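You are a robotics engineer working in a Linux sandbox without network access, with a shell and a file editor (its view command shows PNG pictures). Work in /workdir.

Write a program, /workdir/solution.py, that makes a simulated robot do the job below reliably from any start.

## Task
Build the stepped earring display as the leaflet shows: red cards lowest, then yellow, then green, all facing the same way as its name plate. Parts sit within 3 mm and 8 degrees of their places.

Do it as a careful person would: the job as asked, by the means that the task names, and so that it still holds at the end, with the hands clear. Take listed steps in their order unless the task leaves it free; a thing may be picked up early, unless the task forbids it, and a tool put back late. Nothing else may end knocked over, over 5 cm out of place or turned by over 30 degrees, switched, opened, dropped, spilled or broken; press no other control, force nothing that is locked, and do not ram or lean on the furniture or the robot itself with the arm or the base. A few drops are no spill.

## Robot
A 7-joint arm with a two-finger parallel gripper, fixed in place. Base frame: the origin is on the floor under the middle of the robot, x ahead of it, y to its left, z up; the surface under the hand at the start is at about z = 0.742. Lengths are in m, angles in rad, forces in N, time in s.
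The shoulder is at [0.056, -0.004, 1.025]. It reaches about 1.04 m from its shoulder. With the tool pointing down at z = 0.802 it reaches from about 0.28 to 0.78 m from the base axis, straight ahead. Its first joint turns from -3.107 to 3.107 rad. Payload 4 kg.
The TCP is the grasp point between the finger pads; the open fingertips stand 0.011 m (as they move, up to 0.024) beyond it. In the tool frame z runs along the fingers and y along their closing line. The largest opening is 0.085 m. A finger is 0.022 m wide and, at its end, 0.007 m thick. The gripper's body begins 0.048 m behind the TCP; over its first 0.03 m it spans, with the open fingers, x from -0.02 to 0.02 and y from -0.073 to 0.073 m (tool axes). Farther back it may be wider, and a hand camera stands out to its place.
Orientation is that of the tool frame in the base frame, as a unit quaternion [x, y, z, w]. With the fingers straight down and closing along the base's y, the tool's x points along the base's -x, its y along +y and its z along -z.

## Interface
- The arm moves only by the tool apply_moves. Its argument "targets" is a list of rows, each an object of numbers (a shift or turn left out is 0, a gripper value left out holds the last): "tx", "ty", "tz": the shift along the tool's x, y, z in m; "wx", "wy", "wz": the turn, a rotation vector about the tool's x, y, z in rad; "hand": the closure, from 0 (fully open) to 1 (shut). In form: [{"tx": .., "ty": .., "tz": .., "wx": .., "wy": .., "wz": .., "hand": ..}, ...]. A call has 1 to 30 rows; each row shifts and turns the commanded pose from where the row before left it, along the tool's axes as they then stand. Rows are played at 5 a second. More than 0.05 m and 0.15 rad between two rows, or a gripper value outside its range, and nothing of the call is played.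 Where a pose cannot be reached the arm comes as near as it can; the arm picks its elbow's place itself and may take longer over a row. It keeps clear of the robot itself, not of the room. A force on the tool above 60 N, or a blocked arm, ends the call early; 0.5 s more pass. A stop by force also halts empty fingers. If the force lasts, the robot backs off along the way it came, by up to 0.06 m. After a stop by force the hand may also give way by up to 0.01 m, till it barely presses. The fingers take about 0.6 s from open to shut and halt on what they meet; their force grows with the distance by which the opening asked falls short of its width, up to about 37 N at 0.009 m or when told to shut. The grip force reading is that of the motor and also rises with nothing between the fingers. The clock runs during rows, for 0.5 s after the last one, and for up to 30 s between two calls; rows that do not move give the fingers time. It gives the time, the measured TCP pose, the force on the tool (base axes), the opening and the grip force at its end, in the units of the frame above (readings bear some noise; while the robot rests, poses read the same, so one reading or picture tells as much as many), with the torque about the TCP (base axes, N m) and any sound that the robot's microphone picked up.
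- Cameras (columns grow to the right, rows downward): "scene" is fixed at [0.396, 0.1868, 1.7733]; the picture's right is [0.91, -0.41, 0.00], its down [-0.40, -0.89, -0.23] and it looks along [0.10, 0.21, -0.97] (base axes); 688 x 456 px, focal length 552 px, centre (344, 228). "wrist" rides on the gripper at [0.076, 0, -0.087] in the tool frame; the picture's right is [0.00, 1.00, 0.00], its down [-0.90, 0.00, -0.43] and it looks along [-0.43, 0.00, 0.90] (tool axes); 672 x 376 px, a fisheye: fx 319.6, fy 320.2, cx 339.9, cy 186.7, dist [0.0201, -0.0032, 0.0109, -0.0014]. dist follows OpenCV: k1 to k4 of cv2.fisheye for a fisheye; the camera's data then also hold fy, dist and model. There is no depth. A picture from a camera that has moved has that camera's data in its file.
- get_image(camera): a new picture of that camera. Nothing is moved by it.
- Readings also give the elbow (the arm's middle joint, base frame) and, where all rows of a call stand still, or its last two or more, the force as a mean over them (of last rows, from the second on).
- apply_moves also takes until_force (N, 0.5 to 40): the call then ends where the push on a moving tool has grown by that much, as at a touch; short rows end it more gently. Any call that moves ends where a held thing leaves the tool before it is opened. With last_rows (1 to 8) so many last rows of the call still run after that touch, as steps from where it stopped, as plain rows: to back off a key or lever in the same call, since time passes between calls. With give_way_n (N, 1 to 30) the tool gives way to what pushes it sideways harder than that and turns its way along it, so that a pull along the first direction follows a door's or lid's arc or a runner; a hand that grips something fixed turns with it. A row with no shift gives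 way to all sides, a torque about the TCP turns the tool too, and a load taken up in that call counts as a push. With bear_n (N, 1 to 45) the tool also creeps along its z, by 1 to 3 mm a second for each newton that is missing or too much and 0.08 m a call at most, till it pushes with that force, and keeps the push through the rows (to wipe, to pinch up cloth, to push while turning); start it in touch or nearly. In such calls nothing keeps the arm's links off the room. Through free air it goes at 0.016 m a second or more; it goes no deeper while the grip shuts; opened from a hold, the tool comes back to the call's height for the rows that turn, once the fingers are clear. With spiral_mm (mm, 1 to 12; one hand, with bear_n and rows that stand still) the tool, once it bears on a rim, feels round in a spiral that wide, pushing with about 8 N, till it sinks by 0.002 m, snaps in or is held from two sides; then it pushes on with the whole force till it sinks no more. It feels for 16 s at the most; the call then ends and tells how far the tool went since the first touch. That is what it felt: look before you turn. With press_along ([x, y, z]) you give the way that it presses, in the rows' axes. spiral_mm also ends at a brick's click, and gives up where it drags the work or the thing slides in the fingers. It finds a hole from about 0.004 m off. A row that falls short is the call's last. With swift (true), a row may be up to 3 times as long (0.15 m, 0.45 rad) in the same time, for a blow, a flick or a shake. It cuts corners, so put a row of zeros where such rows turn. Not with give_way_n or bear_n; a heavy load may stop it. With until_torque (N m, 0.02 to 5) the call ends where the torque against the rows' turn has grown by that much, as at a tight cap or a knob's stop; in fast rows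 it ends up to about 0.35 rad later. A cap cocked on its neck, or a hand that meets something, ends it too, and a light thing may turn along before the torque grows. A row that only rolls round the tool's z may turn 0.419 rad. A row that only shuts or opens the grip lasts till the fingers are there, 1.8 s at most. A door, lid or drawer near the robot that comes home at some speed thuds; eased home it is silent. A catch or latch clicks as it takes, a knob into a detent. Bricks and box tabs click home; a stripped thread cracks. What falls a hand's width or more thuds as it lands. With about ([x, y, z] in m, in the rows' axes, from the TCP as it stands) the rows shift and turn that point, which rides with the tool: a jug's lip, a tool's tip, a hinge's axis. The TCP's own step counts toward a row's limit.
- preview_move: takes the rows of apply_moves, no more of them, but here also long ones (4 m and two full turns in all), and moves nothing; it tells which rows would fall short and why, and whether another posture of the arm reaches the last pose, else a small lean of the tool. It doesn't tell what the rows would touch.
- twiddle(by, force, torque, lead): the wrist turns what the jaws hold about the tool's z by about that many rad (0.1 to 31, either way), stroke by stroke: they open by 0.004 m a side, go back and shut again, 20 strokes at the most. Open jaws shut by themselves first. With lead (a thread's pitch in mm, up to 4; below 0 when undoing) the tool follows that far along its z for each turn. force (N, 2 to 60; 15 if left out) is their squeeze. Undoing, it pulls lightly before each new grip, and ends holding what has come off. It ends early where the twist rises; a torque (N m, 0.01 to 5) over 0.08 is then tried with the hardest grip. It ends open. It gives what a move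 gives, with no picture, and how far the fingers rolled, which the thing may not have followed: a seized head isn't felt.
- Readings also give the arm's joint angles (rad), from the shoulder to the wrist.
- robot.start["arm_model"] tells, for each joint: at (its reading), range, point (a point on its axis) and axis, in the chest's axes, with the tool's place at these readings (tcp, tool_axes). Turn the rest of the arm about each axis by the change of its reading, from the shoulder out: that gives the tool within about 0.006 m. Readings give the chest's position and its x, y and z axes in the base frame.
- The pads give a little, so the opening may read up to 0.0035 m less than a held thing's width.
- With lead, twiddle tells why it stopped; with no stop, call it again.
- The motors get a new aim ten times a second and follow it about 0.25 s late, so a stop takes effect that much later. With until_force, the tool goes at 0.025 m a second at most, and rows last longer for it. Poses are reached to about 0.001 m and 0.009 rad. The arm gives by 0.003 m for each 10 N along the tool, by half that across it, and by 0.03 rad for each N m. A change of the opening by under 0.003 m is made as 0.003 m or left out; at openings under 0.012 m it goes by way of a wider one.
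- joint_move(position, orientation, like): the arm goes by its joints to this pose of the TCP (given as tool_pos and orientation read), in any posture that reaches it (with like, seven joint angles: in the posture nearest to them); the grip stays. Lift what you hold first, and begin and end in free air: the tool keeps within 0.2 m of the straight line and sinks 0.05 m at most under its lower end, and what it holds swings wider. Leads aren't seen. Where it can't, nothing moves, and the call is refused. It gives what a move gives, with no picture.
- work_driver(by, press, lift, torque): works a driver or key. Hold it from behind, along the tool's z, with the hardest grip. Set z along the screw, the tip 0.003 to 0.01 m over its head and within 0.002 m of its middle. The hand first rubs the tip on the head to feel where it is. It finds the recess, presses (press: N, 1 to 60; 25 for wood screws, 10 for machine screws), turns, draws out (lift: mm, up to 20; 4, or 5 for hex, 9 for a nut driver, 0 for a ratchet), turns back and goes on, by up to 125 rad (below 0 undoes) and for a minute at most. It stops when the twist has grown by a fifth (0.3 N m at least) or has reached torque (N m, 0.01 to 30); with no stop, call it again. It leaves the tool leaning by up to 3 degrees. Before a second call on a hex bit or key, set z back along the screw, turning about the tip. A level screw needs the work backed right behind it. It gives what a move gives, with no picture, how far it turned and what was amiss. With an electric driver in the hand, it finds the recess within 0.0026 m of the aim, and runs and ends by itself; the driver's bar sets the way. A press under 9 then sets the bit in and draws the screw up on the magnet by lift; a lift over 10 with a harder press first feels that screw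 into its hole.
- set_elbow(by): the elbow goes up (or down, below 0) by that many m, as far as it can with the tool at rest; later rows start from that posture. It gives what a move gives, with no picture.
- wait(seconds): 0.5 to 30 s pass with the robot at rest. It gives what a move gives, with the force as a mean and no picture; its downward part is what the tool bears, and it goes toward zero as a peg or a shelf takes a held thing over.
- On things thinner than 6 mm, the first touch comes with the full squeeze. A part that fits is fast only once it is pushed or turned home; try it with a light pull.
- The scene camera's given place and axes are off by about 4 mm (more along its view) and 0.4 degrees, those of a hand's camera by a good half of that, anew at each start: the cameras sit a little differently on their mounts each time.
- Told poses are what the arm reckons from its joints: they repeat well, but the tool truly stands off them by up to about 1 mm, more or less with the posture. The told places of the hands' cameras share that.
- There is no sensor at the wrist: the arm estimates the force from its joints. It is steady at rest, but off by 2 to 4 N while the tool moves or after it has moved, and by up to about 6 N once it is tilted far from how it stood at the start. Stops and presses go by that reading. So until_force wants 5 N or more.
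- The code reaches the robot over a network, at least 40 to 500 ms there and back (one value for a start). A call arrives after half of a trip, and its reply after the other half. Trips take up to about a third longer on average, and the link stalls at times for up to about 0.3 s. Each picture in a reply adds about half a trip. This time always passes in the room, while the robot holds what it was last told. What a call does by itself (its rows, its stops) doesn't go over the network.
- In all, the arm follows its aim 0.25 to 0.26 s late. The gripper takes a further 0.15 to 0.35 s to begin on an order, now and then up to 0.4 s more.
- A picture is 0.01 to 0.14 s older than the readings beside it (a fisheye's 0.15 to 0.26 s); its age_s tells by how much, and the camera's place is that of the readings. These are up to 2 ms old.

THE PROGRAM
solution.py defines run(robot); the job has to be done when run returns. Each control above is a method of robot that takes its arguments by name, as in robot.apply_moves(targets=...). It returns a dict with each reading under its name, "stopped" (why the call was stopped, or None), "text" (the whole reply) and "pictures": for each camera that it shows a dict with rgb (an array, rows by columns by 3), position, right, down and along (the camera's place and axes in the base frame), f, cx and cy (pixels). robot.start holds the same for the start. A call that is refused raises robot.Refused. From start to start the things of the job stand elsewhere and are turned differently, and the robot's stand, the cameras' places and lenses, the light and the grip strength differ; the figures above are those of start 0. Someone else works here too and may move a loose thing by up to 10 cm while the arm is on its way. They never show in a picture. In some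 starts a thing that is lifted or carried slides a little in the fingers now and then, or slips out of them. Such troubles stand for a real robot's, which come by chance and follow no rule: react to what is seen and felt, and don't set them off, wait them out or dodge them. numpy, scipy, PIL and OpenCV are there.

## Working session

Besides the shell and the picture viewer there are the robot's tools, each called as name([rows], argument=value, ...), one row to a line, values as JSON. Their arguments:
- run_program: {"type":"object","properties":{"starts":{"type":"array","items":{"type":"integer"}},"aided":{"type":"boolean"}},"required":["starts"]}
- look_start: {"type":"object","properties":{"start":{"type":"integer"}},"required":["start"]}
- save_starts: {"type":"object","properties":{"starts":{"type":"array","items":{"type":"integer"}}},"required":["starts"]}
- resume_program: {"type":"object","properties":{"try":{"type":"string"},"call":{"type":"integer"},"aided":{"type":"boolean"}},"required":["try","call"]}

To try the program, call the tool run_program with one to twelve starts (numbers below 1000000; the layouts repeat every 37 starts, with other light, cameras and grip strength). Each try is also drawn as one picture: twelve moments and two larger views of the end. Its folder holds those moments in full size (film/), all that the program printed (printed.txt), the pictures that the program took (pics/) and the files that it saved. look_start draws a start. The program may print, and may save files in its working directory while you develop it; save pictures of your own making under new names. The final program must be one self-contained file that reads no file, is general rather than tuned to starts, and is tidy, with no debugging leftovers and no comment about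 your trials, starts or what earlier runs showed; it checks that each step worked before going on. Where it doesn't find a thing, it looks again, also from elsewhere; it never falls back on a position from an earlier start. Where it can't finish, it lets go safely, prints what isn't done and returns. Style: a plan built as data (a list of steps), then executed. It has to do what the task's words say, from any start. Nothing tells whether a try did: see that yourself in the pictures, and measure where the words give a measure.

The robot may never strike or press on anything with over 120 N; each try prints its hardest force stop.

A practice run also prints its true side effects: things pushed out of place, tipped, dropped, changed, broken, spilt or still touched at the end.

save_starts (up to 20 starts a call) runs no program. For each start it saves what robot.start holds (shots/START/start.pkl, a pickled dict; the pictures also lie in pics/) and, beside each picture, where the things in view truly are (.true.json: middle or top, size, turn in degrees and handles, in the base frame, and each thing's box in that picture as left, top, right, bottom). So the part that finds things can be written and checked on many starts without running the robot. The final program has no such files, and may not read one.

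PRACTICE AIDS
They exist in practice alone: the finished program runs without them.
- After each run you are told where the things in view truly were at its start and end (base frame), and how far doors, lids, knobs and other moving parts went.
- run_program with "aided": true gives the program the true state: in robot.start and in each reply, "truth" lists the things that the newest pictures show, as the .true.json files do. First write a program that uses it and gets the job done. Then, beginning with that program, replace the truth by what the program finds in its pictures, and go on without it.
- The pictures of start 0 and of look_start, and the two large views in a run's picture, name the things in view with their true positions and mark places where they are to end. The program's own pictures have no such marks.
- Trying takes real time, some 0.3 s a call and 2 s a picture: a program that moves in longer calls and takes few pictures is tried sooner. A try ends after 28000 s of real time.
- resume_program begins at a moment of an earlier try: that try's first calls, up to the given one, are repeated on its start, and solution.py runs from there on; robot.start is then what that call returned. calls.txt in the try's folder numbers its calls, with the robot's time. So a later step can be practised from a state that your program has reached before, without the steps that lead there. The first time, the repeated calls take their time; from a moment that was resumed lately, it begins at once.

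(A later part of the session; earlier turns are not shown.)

View /workdir/pics/z0.png

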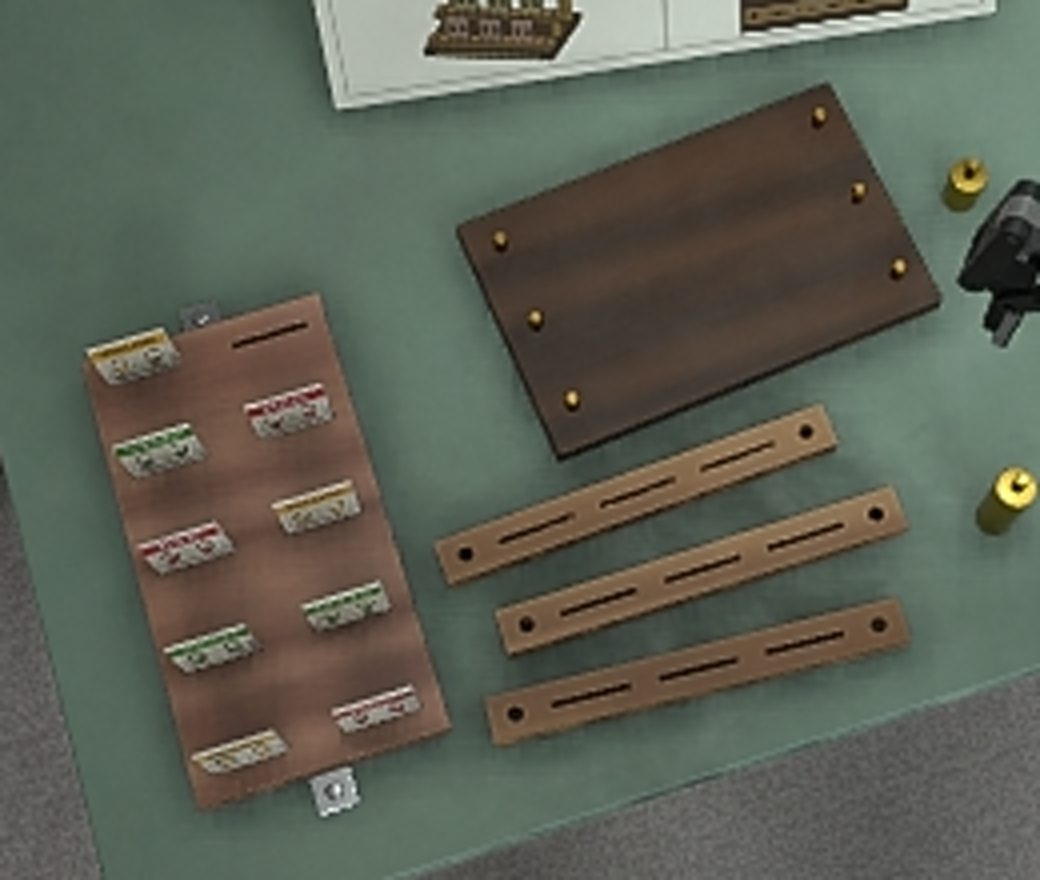

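```bash
mkdir -p /workdir/dev; cd /workdir; cat > dev/lib0.py <<'E'
import numpy as np, cv2, pickle, time
from scipy.spatial.transform import Rotation as Rot
def unit(v):
    v=np.asarray(v,float); return v/np.linalg.norm(v)
def frame(z,x):
    z=unit(z); x=np.asarray(x,float); x=unit(x-z*(x@z)); return np.column_stack([x,np.cross(z,x),z])
UP=np.array([0,0,1.])
class Arm:
    def __init__(s,robot):
        s.r=robot; s.last=robot.start; s.sync(); s.log=[]
    def sync(s):
        s.p=np.array(s.last['tool_pos']); s.R=Rot.from_quat(s.last['orientation']).as_matrix()
    def rows(s,p,R,step=0.04,turn=0.14,hand=None):
        rv=Rot.from_matrix(s.R.T@R).as_rotvec(); d=p-s.p
        n=max(1,int(np.ceil(max(np.linalg.norm(d)/step,np.linalg.norm(rv)/turn))))
        out=[];Rc=s.R
        for i in range(n):
            t=Rc.T@d/n; w=rv/n
            out.append(dict(tx=t[0],ty=t[1],tz=t[2],wx=w[0],wy=w[1],wz=w[2]))
            if hand is not None: out[-1]['hand']=hand
            Rc=Rc@Rot.from_rotvec(w).as_matrix()
        return [{k:float(v) for k,v in r.items()} for r in out]
    def go(s,p,R=None,step=0.04,hand=None,still=0,**kw):
        R=s.R if R is None else R; p=np.array(p,float)
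        rows=s.rows(p,R,step,hand=hand)+[{'tx':0.}]*still
        for i in range(0,len(rows),30):
            s.last=s.r.apply_moves(targets=rows[i:i+30],**kw)
            if s.last['stopped']: print('STOP',s.last['stopped']); s.sync(); return s.last
        s.p,s.R=p,R
        return s.last
    def jm(s,p,R,like=None):
        kw={} if like is None else dict(like=[float(a) for a in like])
        s.last=s.r.joint_move(position=[float(a) for a in p],orientation=[float(a) for a in Rot.from_matrix(R).as_quat()],**kw)
        s.p,s.R=np.array(p,float),R
        return s.last
    def err(s):
        return np.round((np.array(s.last['tool_pos'])-s.p)*1000,2),np.round(Rot.from_matrix(Rot.from_quat(s.last['orientation']).as_matrix()@s.R.T).as_rotvec()*1000,1)
    def shot(s,tag,cam='wrist'):
        r=s.r.get_image(camera=cam); s.log.append((tag,r,{k:v for k,v in s.last.items() if k!='pictures'})); return r
    def save(s): pickle.dump(s.log,open('log.pkl','wb'))
E
cat dev/lib0.py > solution.py; cat >> solution.py <<'E'
def run(robot):
    A=Arm(robot); T=robot.start['truth']
    if isinstance(T,dict): print(T.keys()); T=T['things']
    print(len(T))
    b=[t for t in T if t['name']=='display base'][0]
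    a=np.radians(b['yaw']);u=np.array([np.cos(a),np.sin(a),0]);n=np.array([-u[1],u[0],0]);c=np.array(b['centre']);z0=b['foot_top_z'][0];c[2]=z0
    az=np.arctan2(c[1],c[0]-.06)
    def rep(tag):
        print(tag,A.err(),A.last['joint angles'],A.last['ft_force'],A.last['t'],list(A.last['pictures']))
    r=A.jm(c-0.15*n+0.28*UP,frame(-UP,u),[az,.5,0,1.4,0,1.3,-1.5]);print(r['text']);rep('a')
    r=A.shot('over');print(r['text'],r.keys())
    r=A.go(c+0.18*UP-0.03*n);print(r['text'],r.keys());rep('b');A.shot('base')
    A.go(c+0.07*UP+0.1*u);rep('c');A.shot('pins')
    A.go(c+0.18*UP-0.2*n)
    # face the leaflet
    R=frame(-UP+0.45*n,-n+0.25*u)
    A.go(c+0.09*UP-0.12*n,R);rep('d');A.shot('plate')
    R=frame(-UP+0.55*n,-n+0.25*u)
    A.go(c+0.22*UP+0.03*n,R);rep('e');A.shot('leaf')
    A.go(c+0.22*UP+0.11*n-0.09*u,R);rep('e');A.shot('leaf')
    A.go(c+0.22*UP+0.11*n+0.09*u,R);rep('e');A.shot('leaf')
    A.go(c+0.14*UP+0.08*n-0.07*u,R);rep('e');A.shot('leaf')
    A.go(c+0.2*UP-0.1*n,R)
    k=np.array([t for t in T if t['name'].startswith('red')][1]['centre'])
    A.go(k+0.1*UP,frame(-UP+0.2*n,-n+0.7*u));rep('f');A.shot('cards')
    A.go(k+0.065*UP-0.03*n);rep('f');A.shot('cards')
    A.go(k+0.1*UP,frame(-UP,u),hand=0.7);rep('g');A.shot('cards')
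    A.go(k+0.06*UP);rep('g');A.shot('cards')
    A.go(k+0.12*UP+0.1*n,frame(-UP,n),hand=0);rep('h');A.shot('cardsback')
    k=np.array([t for t in T if t['name'].startswith('card rail')][1]['centre'])
    A.go(k+0.15*UP,frame(-UP,u));rep('i');A.shot('rail')
    A.go(k+0.05*UP,hand=0.4);rep('i');A.shot('rail')
    A.go(k+0.15*UP)
    k=np.array([t for t in T if t['name'].startswith('short')][1]['centre'])
    A.go(k+0.12*UP,hand=0);rep('j');A.shot('post')
    A.go(k+0.05*UP);rep('j');A.shot('post')
    A.go(k+0.2*UP,hand=1);rep('j');A.shot('shut');A.shot('scene','scene')
    A.save()
E
```

```text
(no output)
```

run_program(starts=[0], aided=true)

```text
start 0: the program ran to its end; ended at 59 s after 40 calls; force stops 0; side effects: none; picture: runs/003_start0/film.png
truly, at the start (base frame, m): display base middle [0.555, 0.46, 0.757], turned -54.0 degrees; short post middle [0.704, 0.218, 0.764], turned -154.0 degrees; short post middle [0.588, 0.194, 0.764], turned -165.0 degrees; tall post middle [0.798, 0.185, 0.779], turned 25.0 degrees; tall post middle [0.72, 0.341, 0.779], turned -138.0 degrees; card rail middle [0.344, 0.337, 0.75], turned -55.0 degrees; card rail middle [0.448, 0.292, 0.75], turned -55.0 degrees; card rail middle [0.45, 0.39, 0.75], turned -57.0 degrees; red earring card middle [0.321, 0.613, 0.777], turned -54.0 degrees; red earring card middle [0.27, 0.48, 0.777], turned -54.0 degrees; red earring card middle [0.414, 0.587, 0.777], turned -54.0 degrees; yellow earring card middle [0.224, 0.541, 0.777], turned -54.0 degrees; yellow earring card middle [0.366, 0.552, 0.777], turned -54.0 degrees; yellow earring card middle [0.417, 0.684, 0.777], turned -54.0 degrees; green earring card middle [0.273, 0.577, 0.777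], turned -54.0 degrees; green earring card middle [0.369, 0.648, 0.777], turned -54.0 degrees
truly, at the end (base frame, m): display base middle [0.555, 0.46, 0.757], turned -54.0 degrees; short post middle [0.704, 0.218, 0.764], turned -154.0 degrees; short post middle [0.588, 0.194, 0.764], turned -165.0 degrees; tall post middle [0.798, 0.185, 0.779], turned 25.0 degrees; tall post middle [0.72, 0.341, 0.779], turned -138.0 degrees; card rail middle [0.344, 0.337, 0.75], turned -55.0 degrees; card rail middle [0.448, 0.292, 0.75], turned -55.0 degrees; card rail middle [0.45, 0.39, 0.75], turned -57.0 degrees; red earring card middle [0.321, 0.613, 0.777], turned -54.0 degrees; red earring card middle [0.27, 0.48, 0.777], turned -54.0 degrees; red earring card middle [0.414, 0.587, 0.777], turned -54.0 degrees; yellow earring card middle [0.224, 0.541, 0.777], turned -54.0 degrees; yellow earring card middle [0.366, 0.552, 0.777], turned -54.0 degrees; yellow earring card middle [0.417, 0.684, 0.777], turned -54.0 degrees; green earring card middle [0.273, 0.577, 0.777], turned -54.0 degrees; green earring card middle [0.369, 0.648, 0.777], turned -54.0 degrees
 'tool_pos', 'orientation', 'ft_force', 'moment', 'opening', 'grasp_force', 'joint angles', 'elbow', "joints allow a turn about the tool's z of", 'chest position', 'chest axes', 'truth', 'pictures'])
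b (array([ 0.07, -0.17,  1.1 ]), array([-1.8,  0.9,  4.4])) [0.789, 0.922, 0.106, 0.799, -0.084, 1.426, -1.651] [-0.7, -2.0, -0.9] 14.9 []
c (array([0.12, 0.3 , 0.9 ]), array([-1.8,  0.9,  4.4])) [0.632, 1.089, 0.101, 0.798, -0.094, 1.262, -1.496] [0.1, -2.2, 0.8] 16.6 []
d (array([-0.32,  0.23,  0.  ]), array([0. , 0.9, 1.3])) [1.061, 0.637, 0.358, 1.895, -0.55, 0.257, -2.552] [0.5, -1.8, 0.7] 23.0 []
e (array([-0.27,  0.47,  0.2 ]), array([-2. ,  1.4,  1.5])) [1.065, 0.723, 0.553, 1.281, -0.466, 0.744, -2.686] [-0.7, -2.3, 0.0] 24.8 []
e (array([ 0.01, -0.97,  0.4 ]), array([-4.1, -2. , -1.3])) [1.084, 0.981, 0.604, 0.756, -0.457, 1.007, -2.93] [-0.6, -2.7, 0.7] 26.5 []
e (array([-0.89,  0.76, -1.2 ]), array([ 2. , -1.2,  0. ])) [0.806, 0.899, 0.501, 0.909, -0.522, 0.922, -2.594] [-0.9, -2.2, 0.6] 29.0 []
e (array([ 0.32, -1.25,  0.6 ]), array([ 2. , -1.2,  0. ])) [1.115, 0.951, 0.555, 1.1, -0.506, 0.707, -2.806] [-1.1, -2.0, 0.7] 31.6 []
f (array([-0.3,  0.8,  0.4]), array([ 2.1, -4.6,  1.2])) [1.58, 0.613, 0.55, 1.695, -0.305, 0.749, -2.824] [0.7, -1.6, -0.4] 36.2 []
f (array([0.47, 0.73, 0.1 ]), array([ 5.3, -2.2,  1.6])) [1.642, 0.635, 0.576, 1.82, -0.391, 0.625, -2.78] [0.5, -1.6, 0.3] 37.5 []
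g (array([ 0.6, -0.5,  0.1]), array([ 1.8, -0.9, -0. ])) [1.319, 0.668, 0.274, 1.489, -0.199, 1.011, -1.937] [-0.3, -1.9, -0.1] 39.7 []
g (array([ 0.4,  0. , -0.6]), array([ 0.9, -2.7, -0. ])) [1.312, 0.726, 0.262, 1.527, -0.216, 0.916, -1.923] [-0.1, -2.1, 1.2] 41.1 []
h (array([0.3 , 0.32, 0.3 ]), array([-3.2, -3.1,  1.9])) [1.021, 0.852, -0.124, 1.037, 0.101, 1.262, -0.504] [0.0, -1.3, -0.2] 45.1 []
i (array([-0.5, -0.2,  1. ]), array([ 0. ,  4.5, -4.5])) [0.813, 0.562, 0.267, 1.599, -0.169, 1.007, -1.443] [-1.1, -0.9, -0.6] 48.3 []
i (array([-0.1,  0.3,  0.4]), array([-2.7,  3.6, -2.7])) [0.789, 0.719, 0.229, 1.696, -0.218, 0.756, -1.401] [-1.0, -1.3, 0.3] 49.8 []
j (array([-0.1,  1.4,  1.6]), array([ 1.8, -0.9, -4.5])) [0.496, 0.74, 0.265, 1.312, -0.199, 1.114, -1.154] [-0.3, -1.0, 0.4] 54.4 []
j (array([-0.3,  0.3,  1.3]), array([ 0. ,  0. , -4.5])) [0.485, 0.829, 0.246, 1.386, -0.222, 0.953, -1.133] [-0.5, -2.7, 1.4] 55.7 []
j (array([-0.6,  0.5, -0.7]), array([ 3.6,  2.7, -1.8])) [0.492, 0.668, 0.276, 1.182, -0.178, 1.316, -1.171] [0.5, -2.3, 0.9] 58.1 []
```

```bash
cd /workdir; ls runs/003_start0 runs/003_start0/pics; head -32 runs/003_start0/printed.txt; head -8 runs/003_start0/calls.txt | cut -c1-250; cat > dev/mont.py <<'E'
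import cv2,numpy as np,sys
def mont(ims,cols,out,scale=1):
    ims=[cv2.resize(i,None,fx=scale,fy=scale,interpolation=cv2.INTER_CUBIC if scale>1 else cv2.INTER_AREA) if scale!=1 else i for i in ims]
    h=max(i.shape[0] for i in ims);w=max(i.shape[1] for i in ims)
    rows=-(-len(ims)//cols);M=np.zeros((rows*h,cols*w,3),np.uint8)
    for k,i in enumerate(ims):
        if i.ndim==2:i=np.dstack([i]*3)
        M[k//cols*h:k//cols*h+i.shape[0],k%cols*w:k%cols*w+i.shape[1]]=i
    cv2.imwrite(out,M)
if __name__=='__main__':
    ims=[]
    for f in sys.argv[4:]:
        im=cv2.imread(f);cv2.putText(im,f.split('/')[-1],(5,15),0,.5,(0,255,255),1);ims.append(im)
    mont(ims,int(sys.argv[2]),sys.argv[1],float(sys.argv[3]))
E
python3 - <<'E'
import pickle,sys,cv2
sys.path.insert(0,'dev')
from mont import mont
L=pickle.load(open('runs/003_start0/log.pkl','rb'))
I=lambda tags:[r['pictures']['wrist']['rgb'][:,:,::-1] for t,r,_ in L if t in tags]
mont(I(['leaf']),2,'pics/a.png',1.4)
mont(I(['over','base','pins','plate','rail']),2,'pics/b.png',1.2)
mont(I(['cards','cardsback','post','shut']),2,'pics/c.png',1.2)
E
```

```text
runs/003_start0:
calls.txt
film
film.png
log.pkl
pics
printed.txt
solution.py

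runs/003_start0/pics:
000_scene.json
000_scene.png
000_wrist.json
000_wrist.png
003_wrist.json
003_wrist.png
005_wrist.json
005_wrist.png
007_wrist.json
007_wrist.png
011_wrist.json
011_wrist.png
014_wrist.json
014_wrist.png
016_wrist.json
016_wrist.png
018_wrist.json
018_wrist.png
021_wrist.json
021_wrist.png
024_wrist.json
024_wrist.png
027_wrist.json
027_wrist.png
029_wrist.json
029_wrist.png
031_wrist.json
031_wrist.png
034_wrist.json
034_wrist.png
036_wrist.json
036_wrist.png
038_wrist.json
038_wrist.png
042_wrist.json
042_wrist.png
044_wrist.json
044_wrist.png
047_wrist.json
047_wrist.png
048_scene.json
048_scene.png
16
t: 12.5
tool_pos: [0.4334, 0.372, 1.022]
orientation: [0.892, -0.452, 0.0, 0.001]
ft_force: [-0.2, -2.4, -1.2]
moment: [0.44, 0.08, 0.03]
opening: 0.0852
grasp_force: 0.1
joint angles: [0.838, 0.543, 0.101, 1.199, -0.052, 1.403, -1.681]
elbow: [0.21, 0.158, 1.385]
chest position: [0.0003, 0.0001, 1.0249]
chest axes: [[1.0, 0.0, 0.0], [0.0, 1.0, 0.0], [0.0, 0.0, 1.0]]
a (array([-0.25,  0.17,  0.  ]), array([-1.8,  0.9,  4.4])) [0.838, 0.543, 0.101, 1.199, -0.052, 1.403, -1.681] [-0.2, -2.4, -1.2] 12.5 []
taken dict_keys(['stopped', 'text', 'taken', 'truth', 'pictures'])
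t: 14.9
tool_pos: [0.5308, 0.4422, 0.9231]
orientation: [0.892, -0.452, 0.0, 0.001]
ft_force: [-0.7, -2.0, -0.9]
moment: [0.31, 0.09, 0.14]
opening: 0.0852
grasp_force: 0.0
joint angles: [0.789, 0.922, 0.106, 0.799, -0.084, 1.426, -1.651]
elbow: [0.3, 0.2341, 1.279]
joints allow a turn about the tool's z of: [1.571, -5.061]
chest position: [0.0003, 0.0001, 1.0249]
chest axes: [[1.0, 0.0, 0.0], [0.0, 1.0, 0.0], [0.0, 0.0, 1.0]] dict_keys(['stopped', 'text', 't', 'tool_pos', 'orientation', 'ft_force', 'moment', 'opening', 'grasp_force', 'joint angles', 'elbow', "joints allow a turn about the tool's z of", 'chest position', 'chest axes', 'truth', 'pictures'])
b (array([ 0.07, -0.17,  1.1 ]), array([-1.8,  0.9,  4.4])) [0.789, 0.922, 0.106, 0.799, -0.084, 1.426, -1.651] [-0.7, -2.0, -0.9] 14.9 []
c (array([0.12, 0.3 , 0.9 ]), array([-1.8,  0.9,  4.4])) [0.632, 1.089, 0.101, 0.798, -0.094, 1.262, -1.496] [0.1, -2.2, 0.8] 16.6 []
d (array([-0.32,  0.23,  0.  ]), array([0. , 0.9, 1.3])) [1.061, 0.637, 0.358, 1.895, -0.55, 0.257, -2.552] [0.5, -1.8, 0.7] 23.0 []
e (array([-0.27,  0.47,  0.2 ]), array([-2. ,  1.4,  1.5])) [1.065, 0.723, 0.553, 1.281, -0.466, 0.744, -2.686] [-0.7, -2.3, 0.0] 24.8 []
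e (array([ 0.01, -0.97,  0.4 ]), array([-4.1, -2. , -1.3])) [1.084, 0.981, 0.604, 0.756, -0.457, 1.007, -2.93] [-0.6, -2.7, 0.7] 26.5 []
e (array([-0.89,  0.76, -1.2 ]), array([ 2. , -1.2,  0. ])) [0.806, 0.899, 0.501, 0.909, -0.522, 0.922, -2.594] [-0.9, -2.2, 0.6] 29.0 []
1 12.5 s joint_move
2 12.6 s get_image
3 14.9 s apply_moves
4 15.0 s get_image
5 16.6 s apply_moves
6 16.8 s get_image
7 19.6 s apply_moves
8 23.0 s apply_moves
```

View /workdir/pics/a.png

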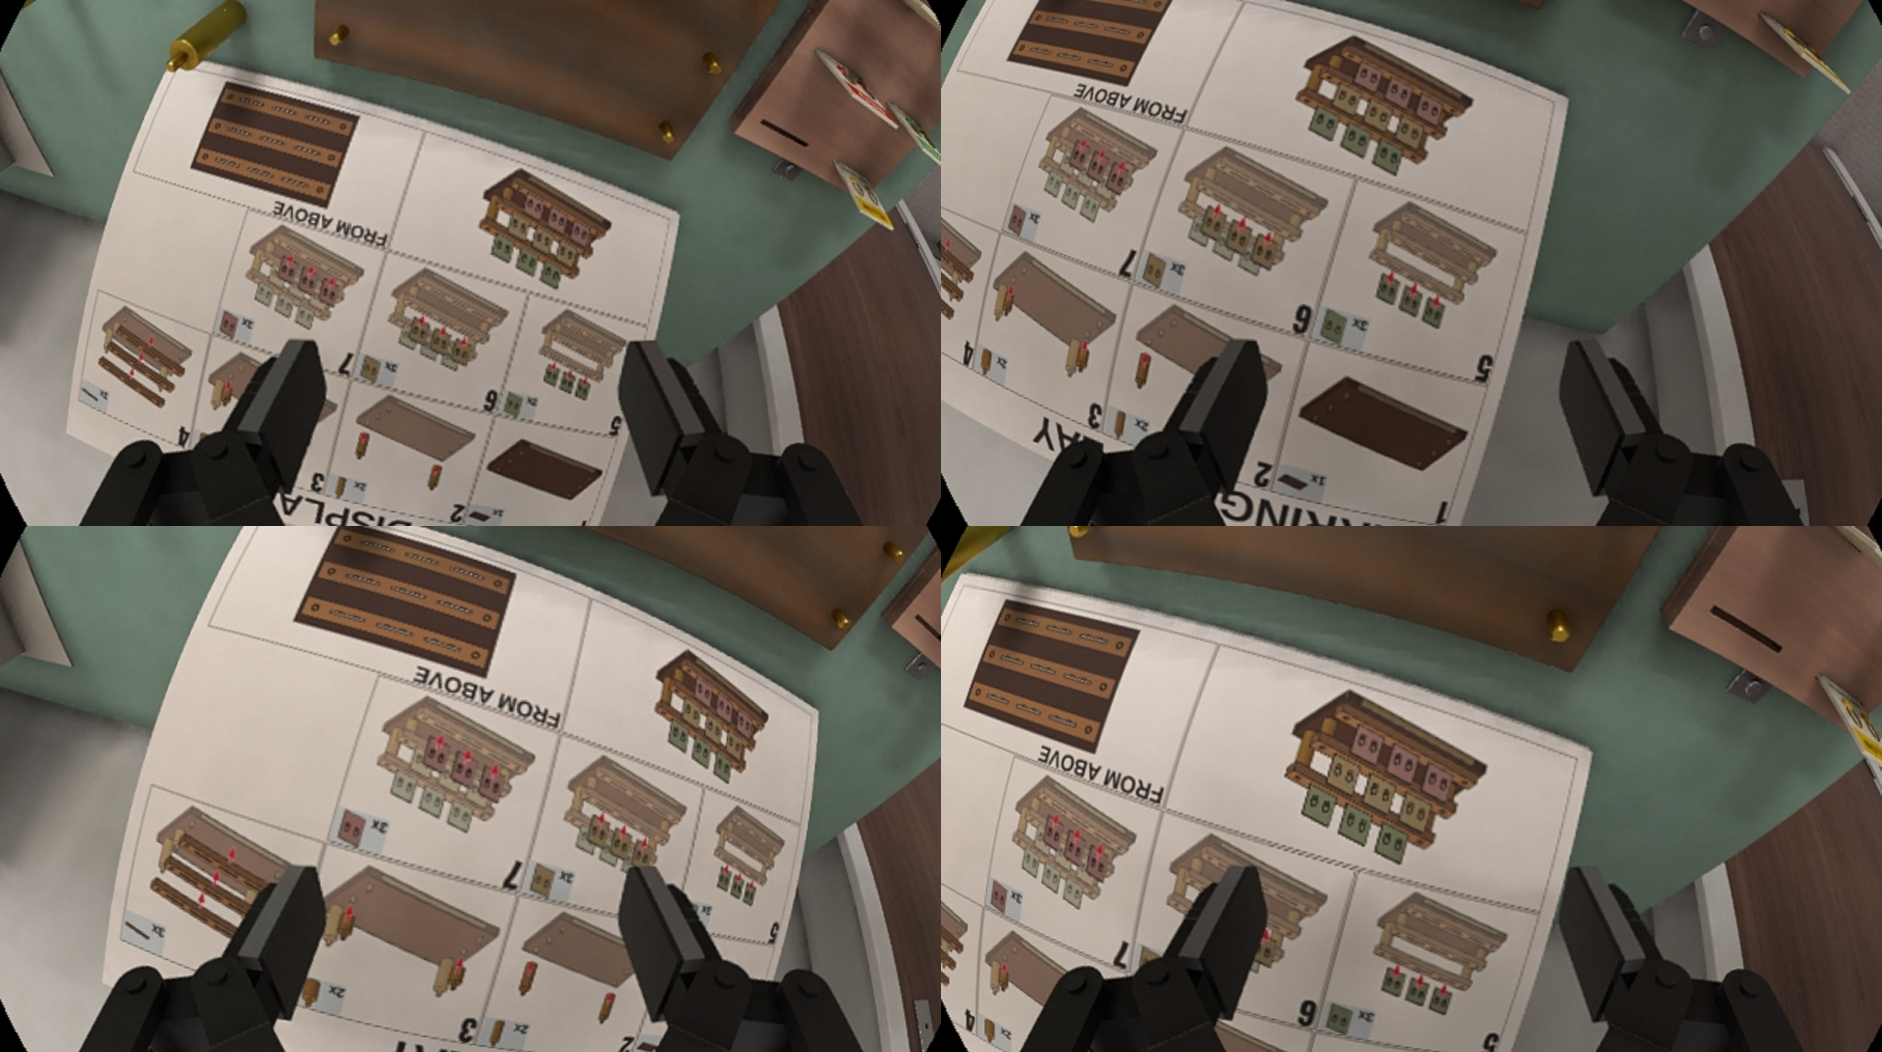

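View /workdir/pics/b.png

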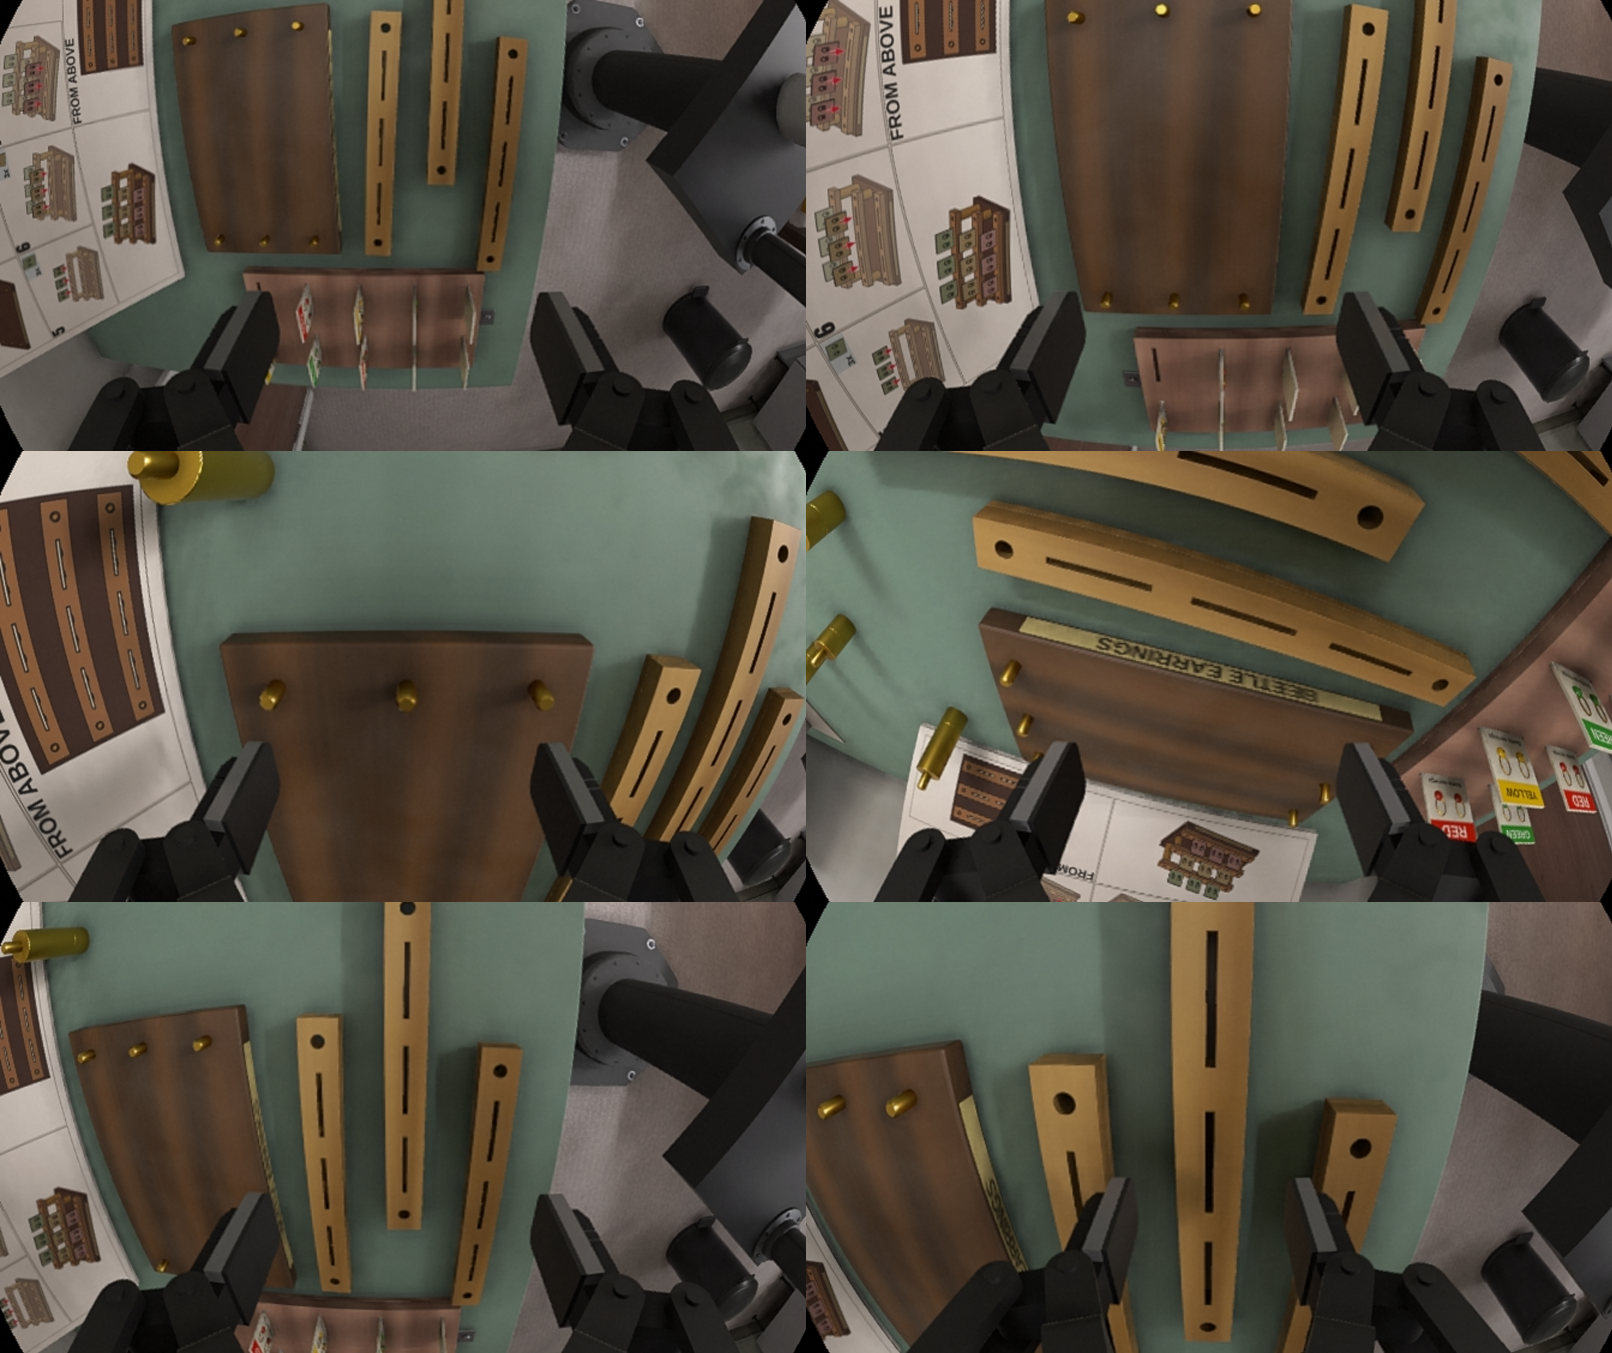

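View /workdir/pics/c.png

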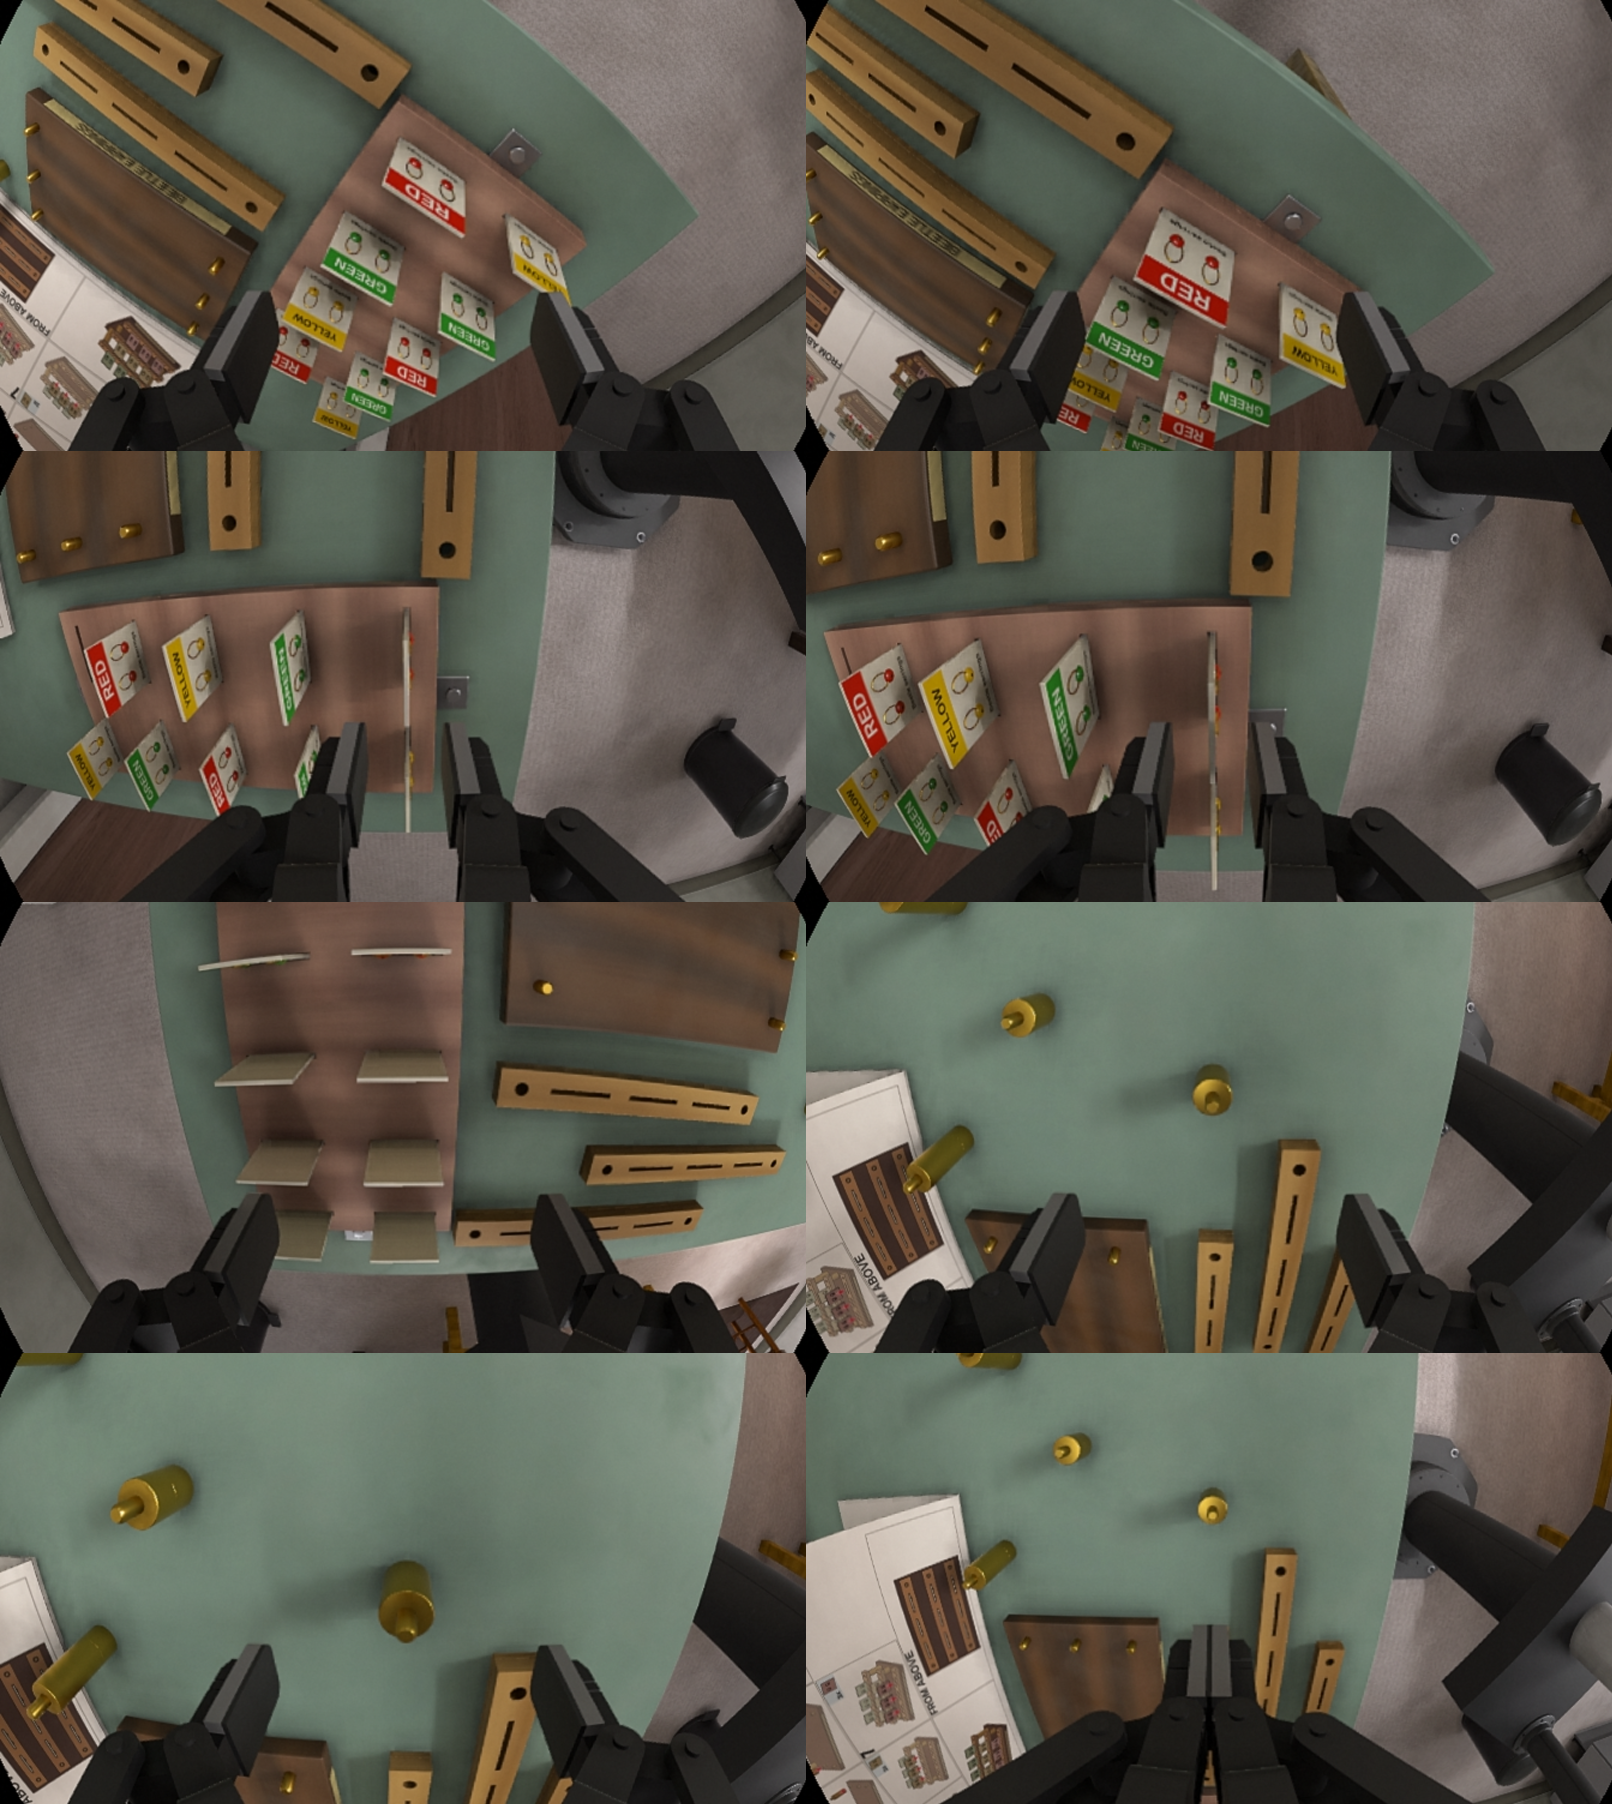

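```bash
cd /workdir; python3 - <<'E'
import pickle,numpy as np
from scipy.spatial.transform import Rotation as Rot
np.set_printoptions(precision=4,suppress=True,linewidth=200)
for i in [0,1,2,3,4,5,6,7,8,13,37,48,74]:
    s=pickle.load(open(f'shots/{i}/start.pkl','rb'));w=s['pictures']['wrist']
    R=Rot.from_quat(s['orientation']).as_matrix()
    m=s['arm_model']
    R2=np.array(s['chest axes']).T@np.array(m['tool_axes']).T
    p2=np.array(s['chest axes']).T@np.array(m['tcp'])+s['chest position']
    print(i,R2.T@(w['position']-s['tool_pos']),R2.T@w['right'],R2.T@w['along'],w['f'],w['fy'],w['cx'],w['cy'],w['dist'],w['rgb'].shape,p2-s['tool_pos'])
s=pickle.load(open(f'shots/0/start.pkl','rb'));m=s['arm_model']
def fk(q):
    R=np.eye(3);t=np.zeros(3)
    for j in range(7):
        Rj=Rot.from_rotvec(np.array(m['axis'][j])/np.linalg.norm(m['axis'][j])*(q[j]-m['at'][j])).as_matrix();p=np.array(m['point'][j])
        t=t+R@(p-Rj@p);R=R@Rj
    return R@m['tcp']+t,R@np.array(m['tool_axes']).T
for t,r,l in pickle.load(open('runs/003_start0/log.pkl','rb'))[:-1:2]:
    p,R=fk(l['joint angles']);C=np.array(l['chest axes']).T
    w=r['pictures']['wrist'];Rt=Rot.from_quat(l['orientation']).as_matrix()
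    print(t,C@p+l['chest position']-l['tool_pos'],Rot.from_matrix(C@R@Rt.T).as_rotvec(),l['chest position'],Rt.T@(w['position']-l['tool_pos']),Rt.T@w['along'],w['age_s'])
P=np.array(m['point']);print(np.linalg.norm(P[3]-P[1]),np.linalg.norm(P[5]-P[3]),np.linalg.norm(m['tcp']-P[5]))
E
```

```text
0 [ 0.0747 -0.001  -0.0879] [-0.0019  1.      0.001 ] [-0.4298 -0.0017  0.9029] 319.6 320.2 339.9 186.7 [ 0.0201 -0.0032  0.0109 -0.0014] (376, 672, 3) [ 0.0003  0.0001 -0.    ]
1 [ 0.0748 -0.0014 -0.088 ] [ 0.0001  1.     -0.0008] [-0.4305  0.0007  0.9026] 319.6 320.2 339.9 186.7 [ 0.0201 -0.0032  0.0109 -0.0014] (376, 672, 3) [-0.0001 -0.0001  0.0001]
2 [ 0.0747 -0.001  -0.088 ] [ 0.0003  1.     -0.0007] [-0.4307  0.0008  0.9025] 319.6 320.2 339.9 186.7 [ 0.0201 -0.0032  0.0109 -0.0014] (376, 672, 3) [-0.0001 -0.0001  0.    ]
3 [ 0.0745 -0.0009 -0.0879] [-0.      1.      0.0002] [-0.4299 -0.0002  0.9028] 319.6 320.2 339.9 186.7 [ 0.0201 -0.0032  0.0109 -0.0014] (376, 672, 3) [ 0.      0.0002 -0.    ]
4 [ 0.0748 -0.0009 -0.0882] [0.0008 1.     0.0009] [-0.4307 -0.0005  0.9024] 319.6 320.2 339.9 186.7 [ 0.0201 -0.0032  0.0109 -0.0014] (376, 672, 3) [-0.0002  0.0004  0.0001]
5 [ 0.0748 -0.001  -0.0881] [0.001  1.     0.0003] [-0.4304  0.0002  0.9026] 319.6 320.2 339.9 186.7 [ 0.0201 -0.0032  0.0109 -0.0014] (376, 672, 3) [0.     0.0003 0.0001]
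6 [ 0.0749 -0.001  -0.0879] [-0.0007  1.     -0.001 ] [-0.43    0.0007  0.9028] 319.6 320.2 339.9 186.7 [ 0.0201 -0.0032  0.0109 -0.0014] (376, 672, 3) [-0.0003  0.0001 -0.0004]
7 [ 0.0748 -0.0013 -0.0883] [-0.0006  1.      0.0008] [-0.4312 -0.0011  0.9022] 319.6 320.2 339.9 186.7 [ 0.0201 -0.0032  0.0109 -0.0014] (376, 672, 3) [-0.0001  0.      0.0004]
8 [ 0.0746 -0.0013 -0.0878] [-0.0008  1.     -0.001 ] [-0.4306  0.0005  0.9026] 319.6 320.2 339.9 186.7 [ 0.0201 -0.0032  0.0109 -0.0014] (376, 672, 3) [ 0.0002 -0.0001 -0.0001]
13 [ 0.0749 -0.001  -0.0882] [-0.0002  1.      0.0015] [-0.4303 -0.0015  0.9027] 319.6 320.2 339.9 186.7 [ 0.0201 -0.0032  0.0109 -0.0014] (376, 672, 3) [ 0.     -0.      0.0003]
37 [ 0.0747 -0.0011 -0.0881] [-0.0007  1.     -0.0003] [-0.4305  0.      0.9026] 319.6 320.2 339.9 186.7 [ 0.0201 -0.0032  0.0109 -0.0014] (376, 672, 3) [ 0.0001 -0.0001  0.0001]
48 [ 0.075  -0.0011 -0.0881] [0.0003 1.     0.0001] [-0.4309  0.      0.9024] 319.6 320.2 339.9 186.7 [ 0.0201 -0.0032  0.0109 -0.0014] (376, 672, 3) [-0.0001 -0.0002 -0.    ]
74 [ 0.0748 -0.001  -0.0878] [-0.0012  1.     -0.0005] [-0.4306 -0.0001  0.9026] 319.6 320.2 339.9 186.7 [ 0.0201 -0.0032  0.0109 -0.0014] (376, 672, 3) [-0.0001  0.0003 -0.    ]
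over [0.0004 0.0006 0.0002] [ 0.0006 -0.0007 -0.0002] [0.0003, 0.0001, 1.0249] [ 0.0747 -0.0012 -0.0878] [-0.4304 -0.0006  0.9027] 0.213
pins [ 0.0001 -0.0004 -0.0004] [-0.0003  0.0026 -0.0019] [0.0003, 0.0001, 1.0249] [ 0.0749 -0.0008 -0.0868] [-0.4307  0.0001  0.9024] 0.214
leaf [-0.0004  0.0009  0.0001] [0.0007 0.0002 0.001 ] [0.0003, 0.0001, 1.0249] [ 0.0753 -0.0015 -0.0875] [-0.4298 -0.0032  0.903 ] 0.24
leaf [0.0002 0.0001 0.0001] [-0.001   0.0014  0.0004] [0.0003, 0.0001, 1.0249] [ 0.0748 -0.0012 -0.0884] [-0.4284 -0.0018  0.9036] 0.221
cards [ 0.0004 -0.0003 -0.0003] [-0.0014  0.0004  0.0025] [0.0003, 0.0001, 1.0249] [ 0.0749 -0.001  -0.0878] [-0.4289  0.003   0.9034] 0.215
cards [-0.0003 -0.0001 -0.0001] [-0.0009  0.0005  0.0009] [0.0003, 0.0001, 1.0249] [ 0.0742 -0.0017 -0.0887] [-0.4292  0.0003  0.9032] 0.239
cardsback [-0.0001  0.0002 -0.0004] [-0.0018  0.0024 -0.0001] [0.0003, 0.0001, 1.0249] [ 0.0749 -0.0011 -0.0878] [-0.4323  0.0002  0.9017] 0.222
rail [ 0.0008 -0.0002  0.0001] [-0.0007 -0.0006 -0.0008] [0.0003, 0.0001, 1.0249] [ 0.0745 -0.0008 -0.0882] [-0.4297 -0.0007  0.903 ] 0.218
post [0.0007 0.0001 0.0002] [ 0.0002 -0.0005  0.0011] [0.0003, 0.0001, 1.0249] [ 0.0742 -0.0011 -0.088 ] [-0.43    0.0003  0.9028] 0.223
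0.42086461005886444 0.3143897262952465 0.3095001292406838
```

```bash
cd /workdir; cat dev/lib0.py > solution.py; cat >> solution.py <<'E'
def run(robot):
    np.set_printoptions(precision=2,suppress=True,linewidth=200)
    A=Arm(robot); T=robot.start['truth']
    b=[t for t in T if t['name']=='display base'][0]
    a=np.radians(b['yaw']);u=np.array([np.cos(a),np.sin(a),0]);n=np.array([-u[1],u[0],0]);c=np.array(b['centre']);z0=b['foot_top_z'][0];c[2]=z0
    az=np.arctan2(c[1],c[0]-.06)
    M=np.column_stack([[0,1,0],[-.9026,0,-.4305],[-.4305,0,.9026]])
    def rep(tag,pic=False):
        s=''
        if pic:
            w=A.shot(tag)['pictures']['wrist']
            Rc=np.column_stack([w['right'],w['down'],w['along']])@M.T
            s=((w['position']-Rc@[.0748,-.001,-.088]-A.p)*1000,Rot.from_matrix(Rc@A.R.T).as_rotvec()*1000)
        print(tag,*A.err(),A.last['ft_force'],A.last['opening'],*s)
    A.jm(c-0.06*n+0.14*UP,frame(-UP,u),[az,.5,0,1.4,0,1.3,-1.5]);rep('x',1)
    for i in range(3): A.last=robot.wait(seconds=.5);rep('xw',1)
    A.go(A.p+0.08*u);rep('x',1)
    for i in range(3): A.last=robot.wait(seconds=.5);rep('xw',1)
    for i in range(8): A.go(A.p+[0.0003,0,0]);rep('dx')
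    for i in range(8): A.go(A.p+[0,0.0003,0]);rep('dy')
    for i in range(8): A.go(A.p,Rot.from_rotvec([0,0,.002]).as_matrix()@A.R);rep('dw')
    for i in range(8): A.go(A.p,Rot.from_rotvec([0,0,-.002]).as_matrix()@A.R);rep('-dw')
    def look(tag,pt,R,d,hand=None):
        A.go(pt-R@(np.array([.0748,0,-.088])+d*np.array([-.4305,0,.9026])),R,still=2,hand=hand);rep(tag,1)
    rz=lambda a:Rot.from_rotvec([0,0,a]).as_matrix()
    m=c-0.08*n
    for k in range(5):
        look('cal',m,frame(-UP,rz(k*np.pi/4)@u),.30)
    for s in (-1,0,1): look('cal',m+s*.07*u+.03*n,frame(-UP,-u),.2 if s>=0 else .24)
    look('cal',m,frame(-UP+.4*n,-u),.26)
    look('cal',m,frame(-UP+.5*n,n),.26)
    look('cal',m,frame(-UP+.4*n,u),.26)
    look('cal',m,frame(-UP+.5*u,u),.26)
    look('cal',m,frame(-UP-.4*u,u),.3)
    for s in (-1,0,1): look('cal',m+s*.07*u+.03*n,frame(-UP,u),.2)
    A.go(A.p+.1*UP)
    k=np.array([t for t in T if t['name'].startswith('short')][0]['centre'])
    for R in (frame(-UP+.3*n,u),frame(-UP+.3*n,n),frame(-UP+.7*n+.3*u,n),frame(-UP+.3*n+.2*u,-u)):
        look('post',k,R,.24)
    k=np.array([t for t in T if t['name'].startswith('short')][1]['centre'])
    A.go(k+.1*UP,frame(-UP,n))
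    A.go(k+.05*UP+.07*u+.03*n,frame(-UP,n))
    for h in (0,.2,.4,.6,.7,.8,.9,1):
        A.go(A.p,hand=h,still=6);rep('fing%.1f'%h,1)
    A.go(A.p+.1*UP,hand=0)
    k=np.array([t for t in T if t['name'].startswith('yellow')][1]['centre'])
    for R in (frame(-UP,n),frame(-UP+.4*n,n),frame(-UP+.4*n,u),frame(-UP+.4*n,-u)):
        look('card',k,R,.24)
    A.save()
E
```

```text
(no output)
```

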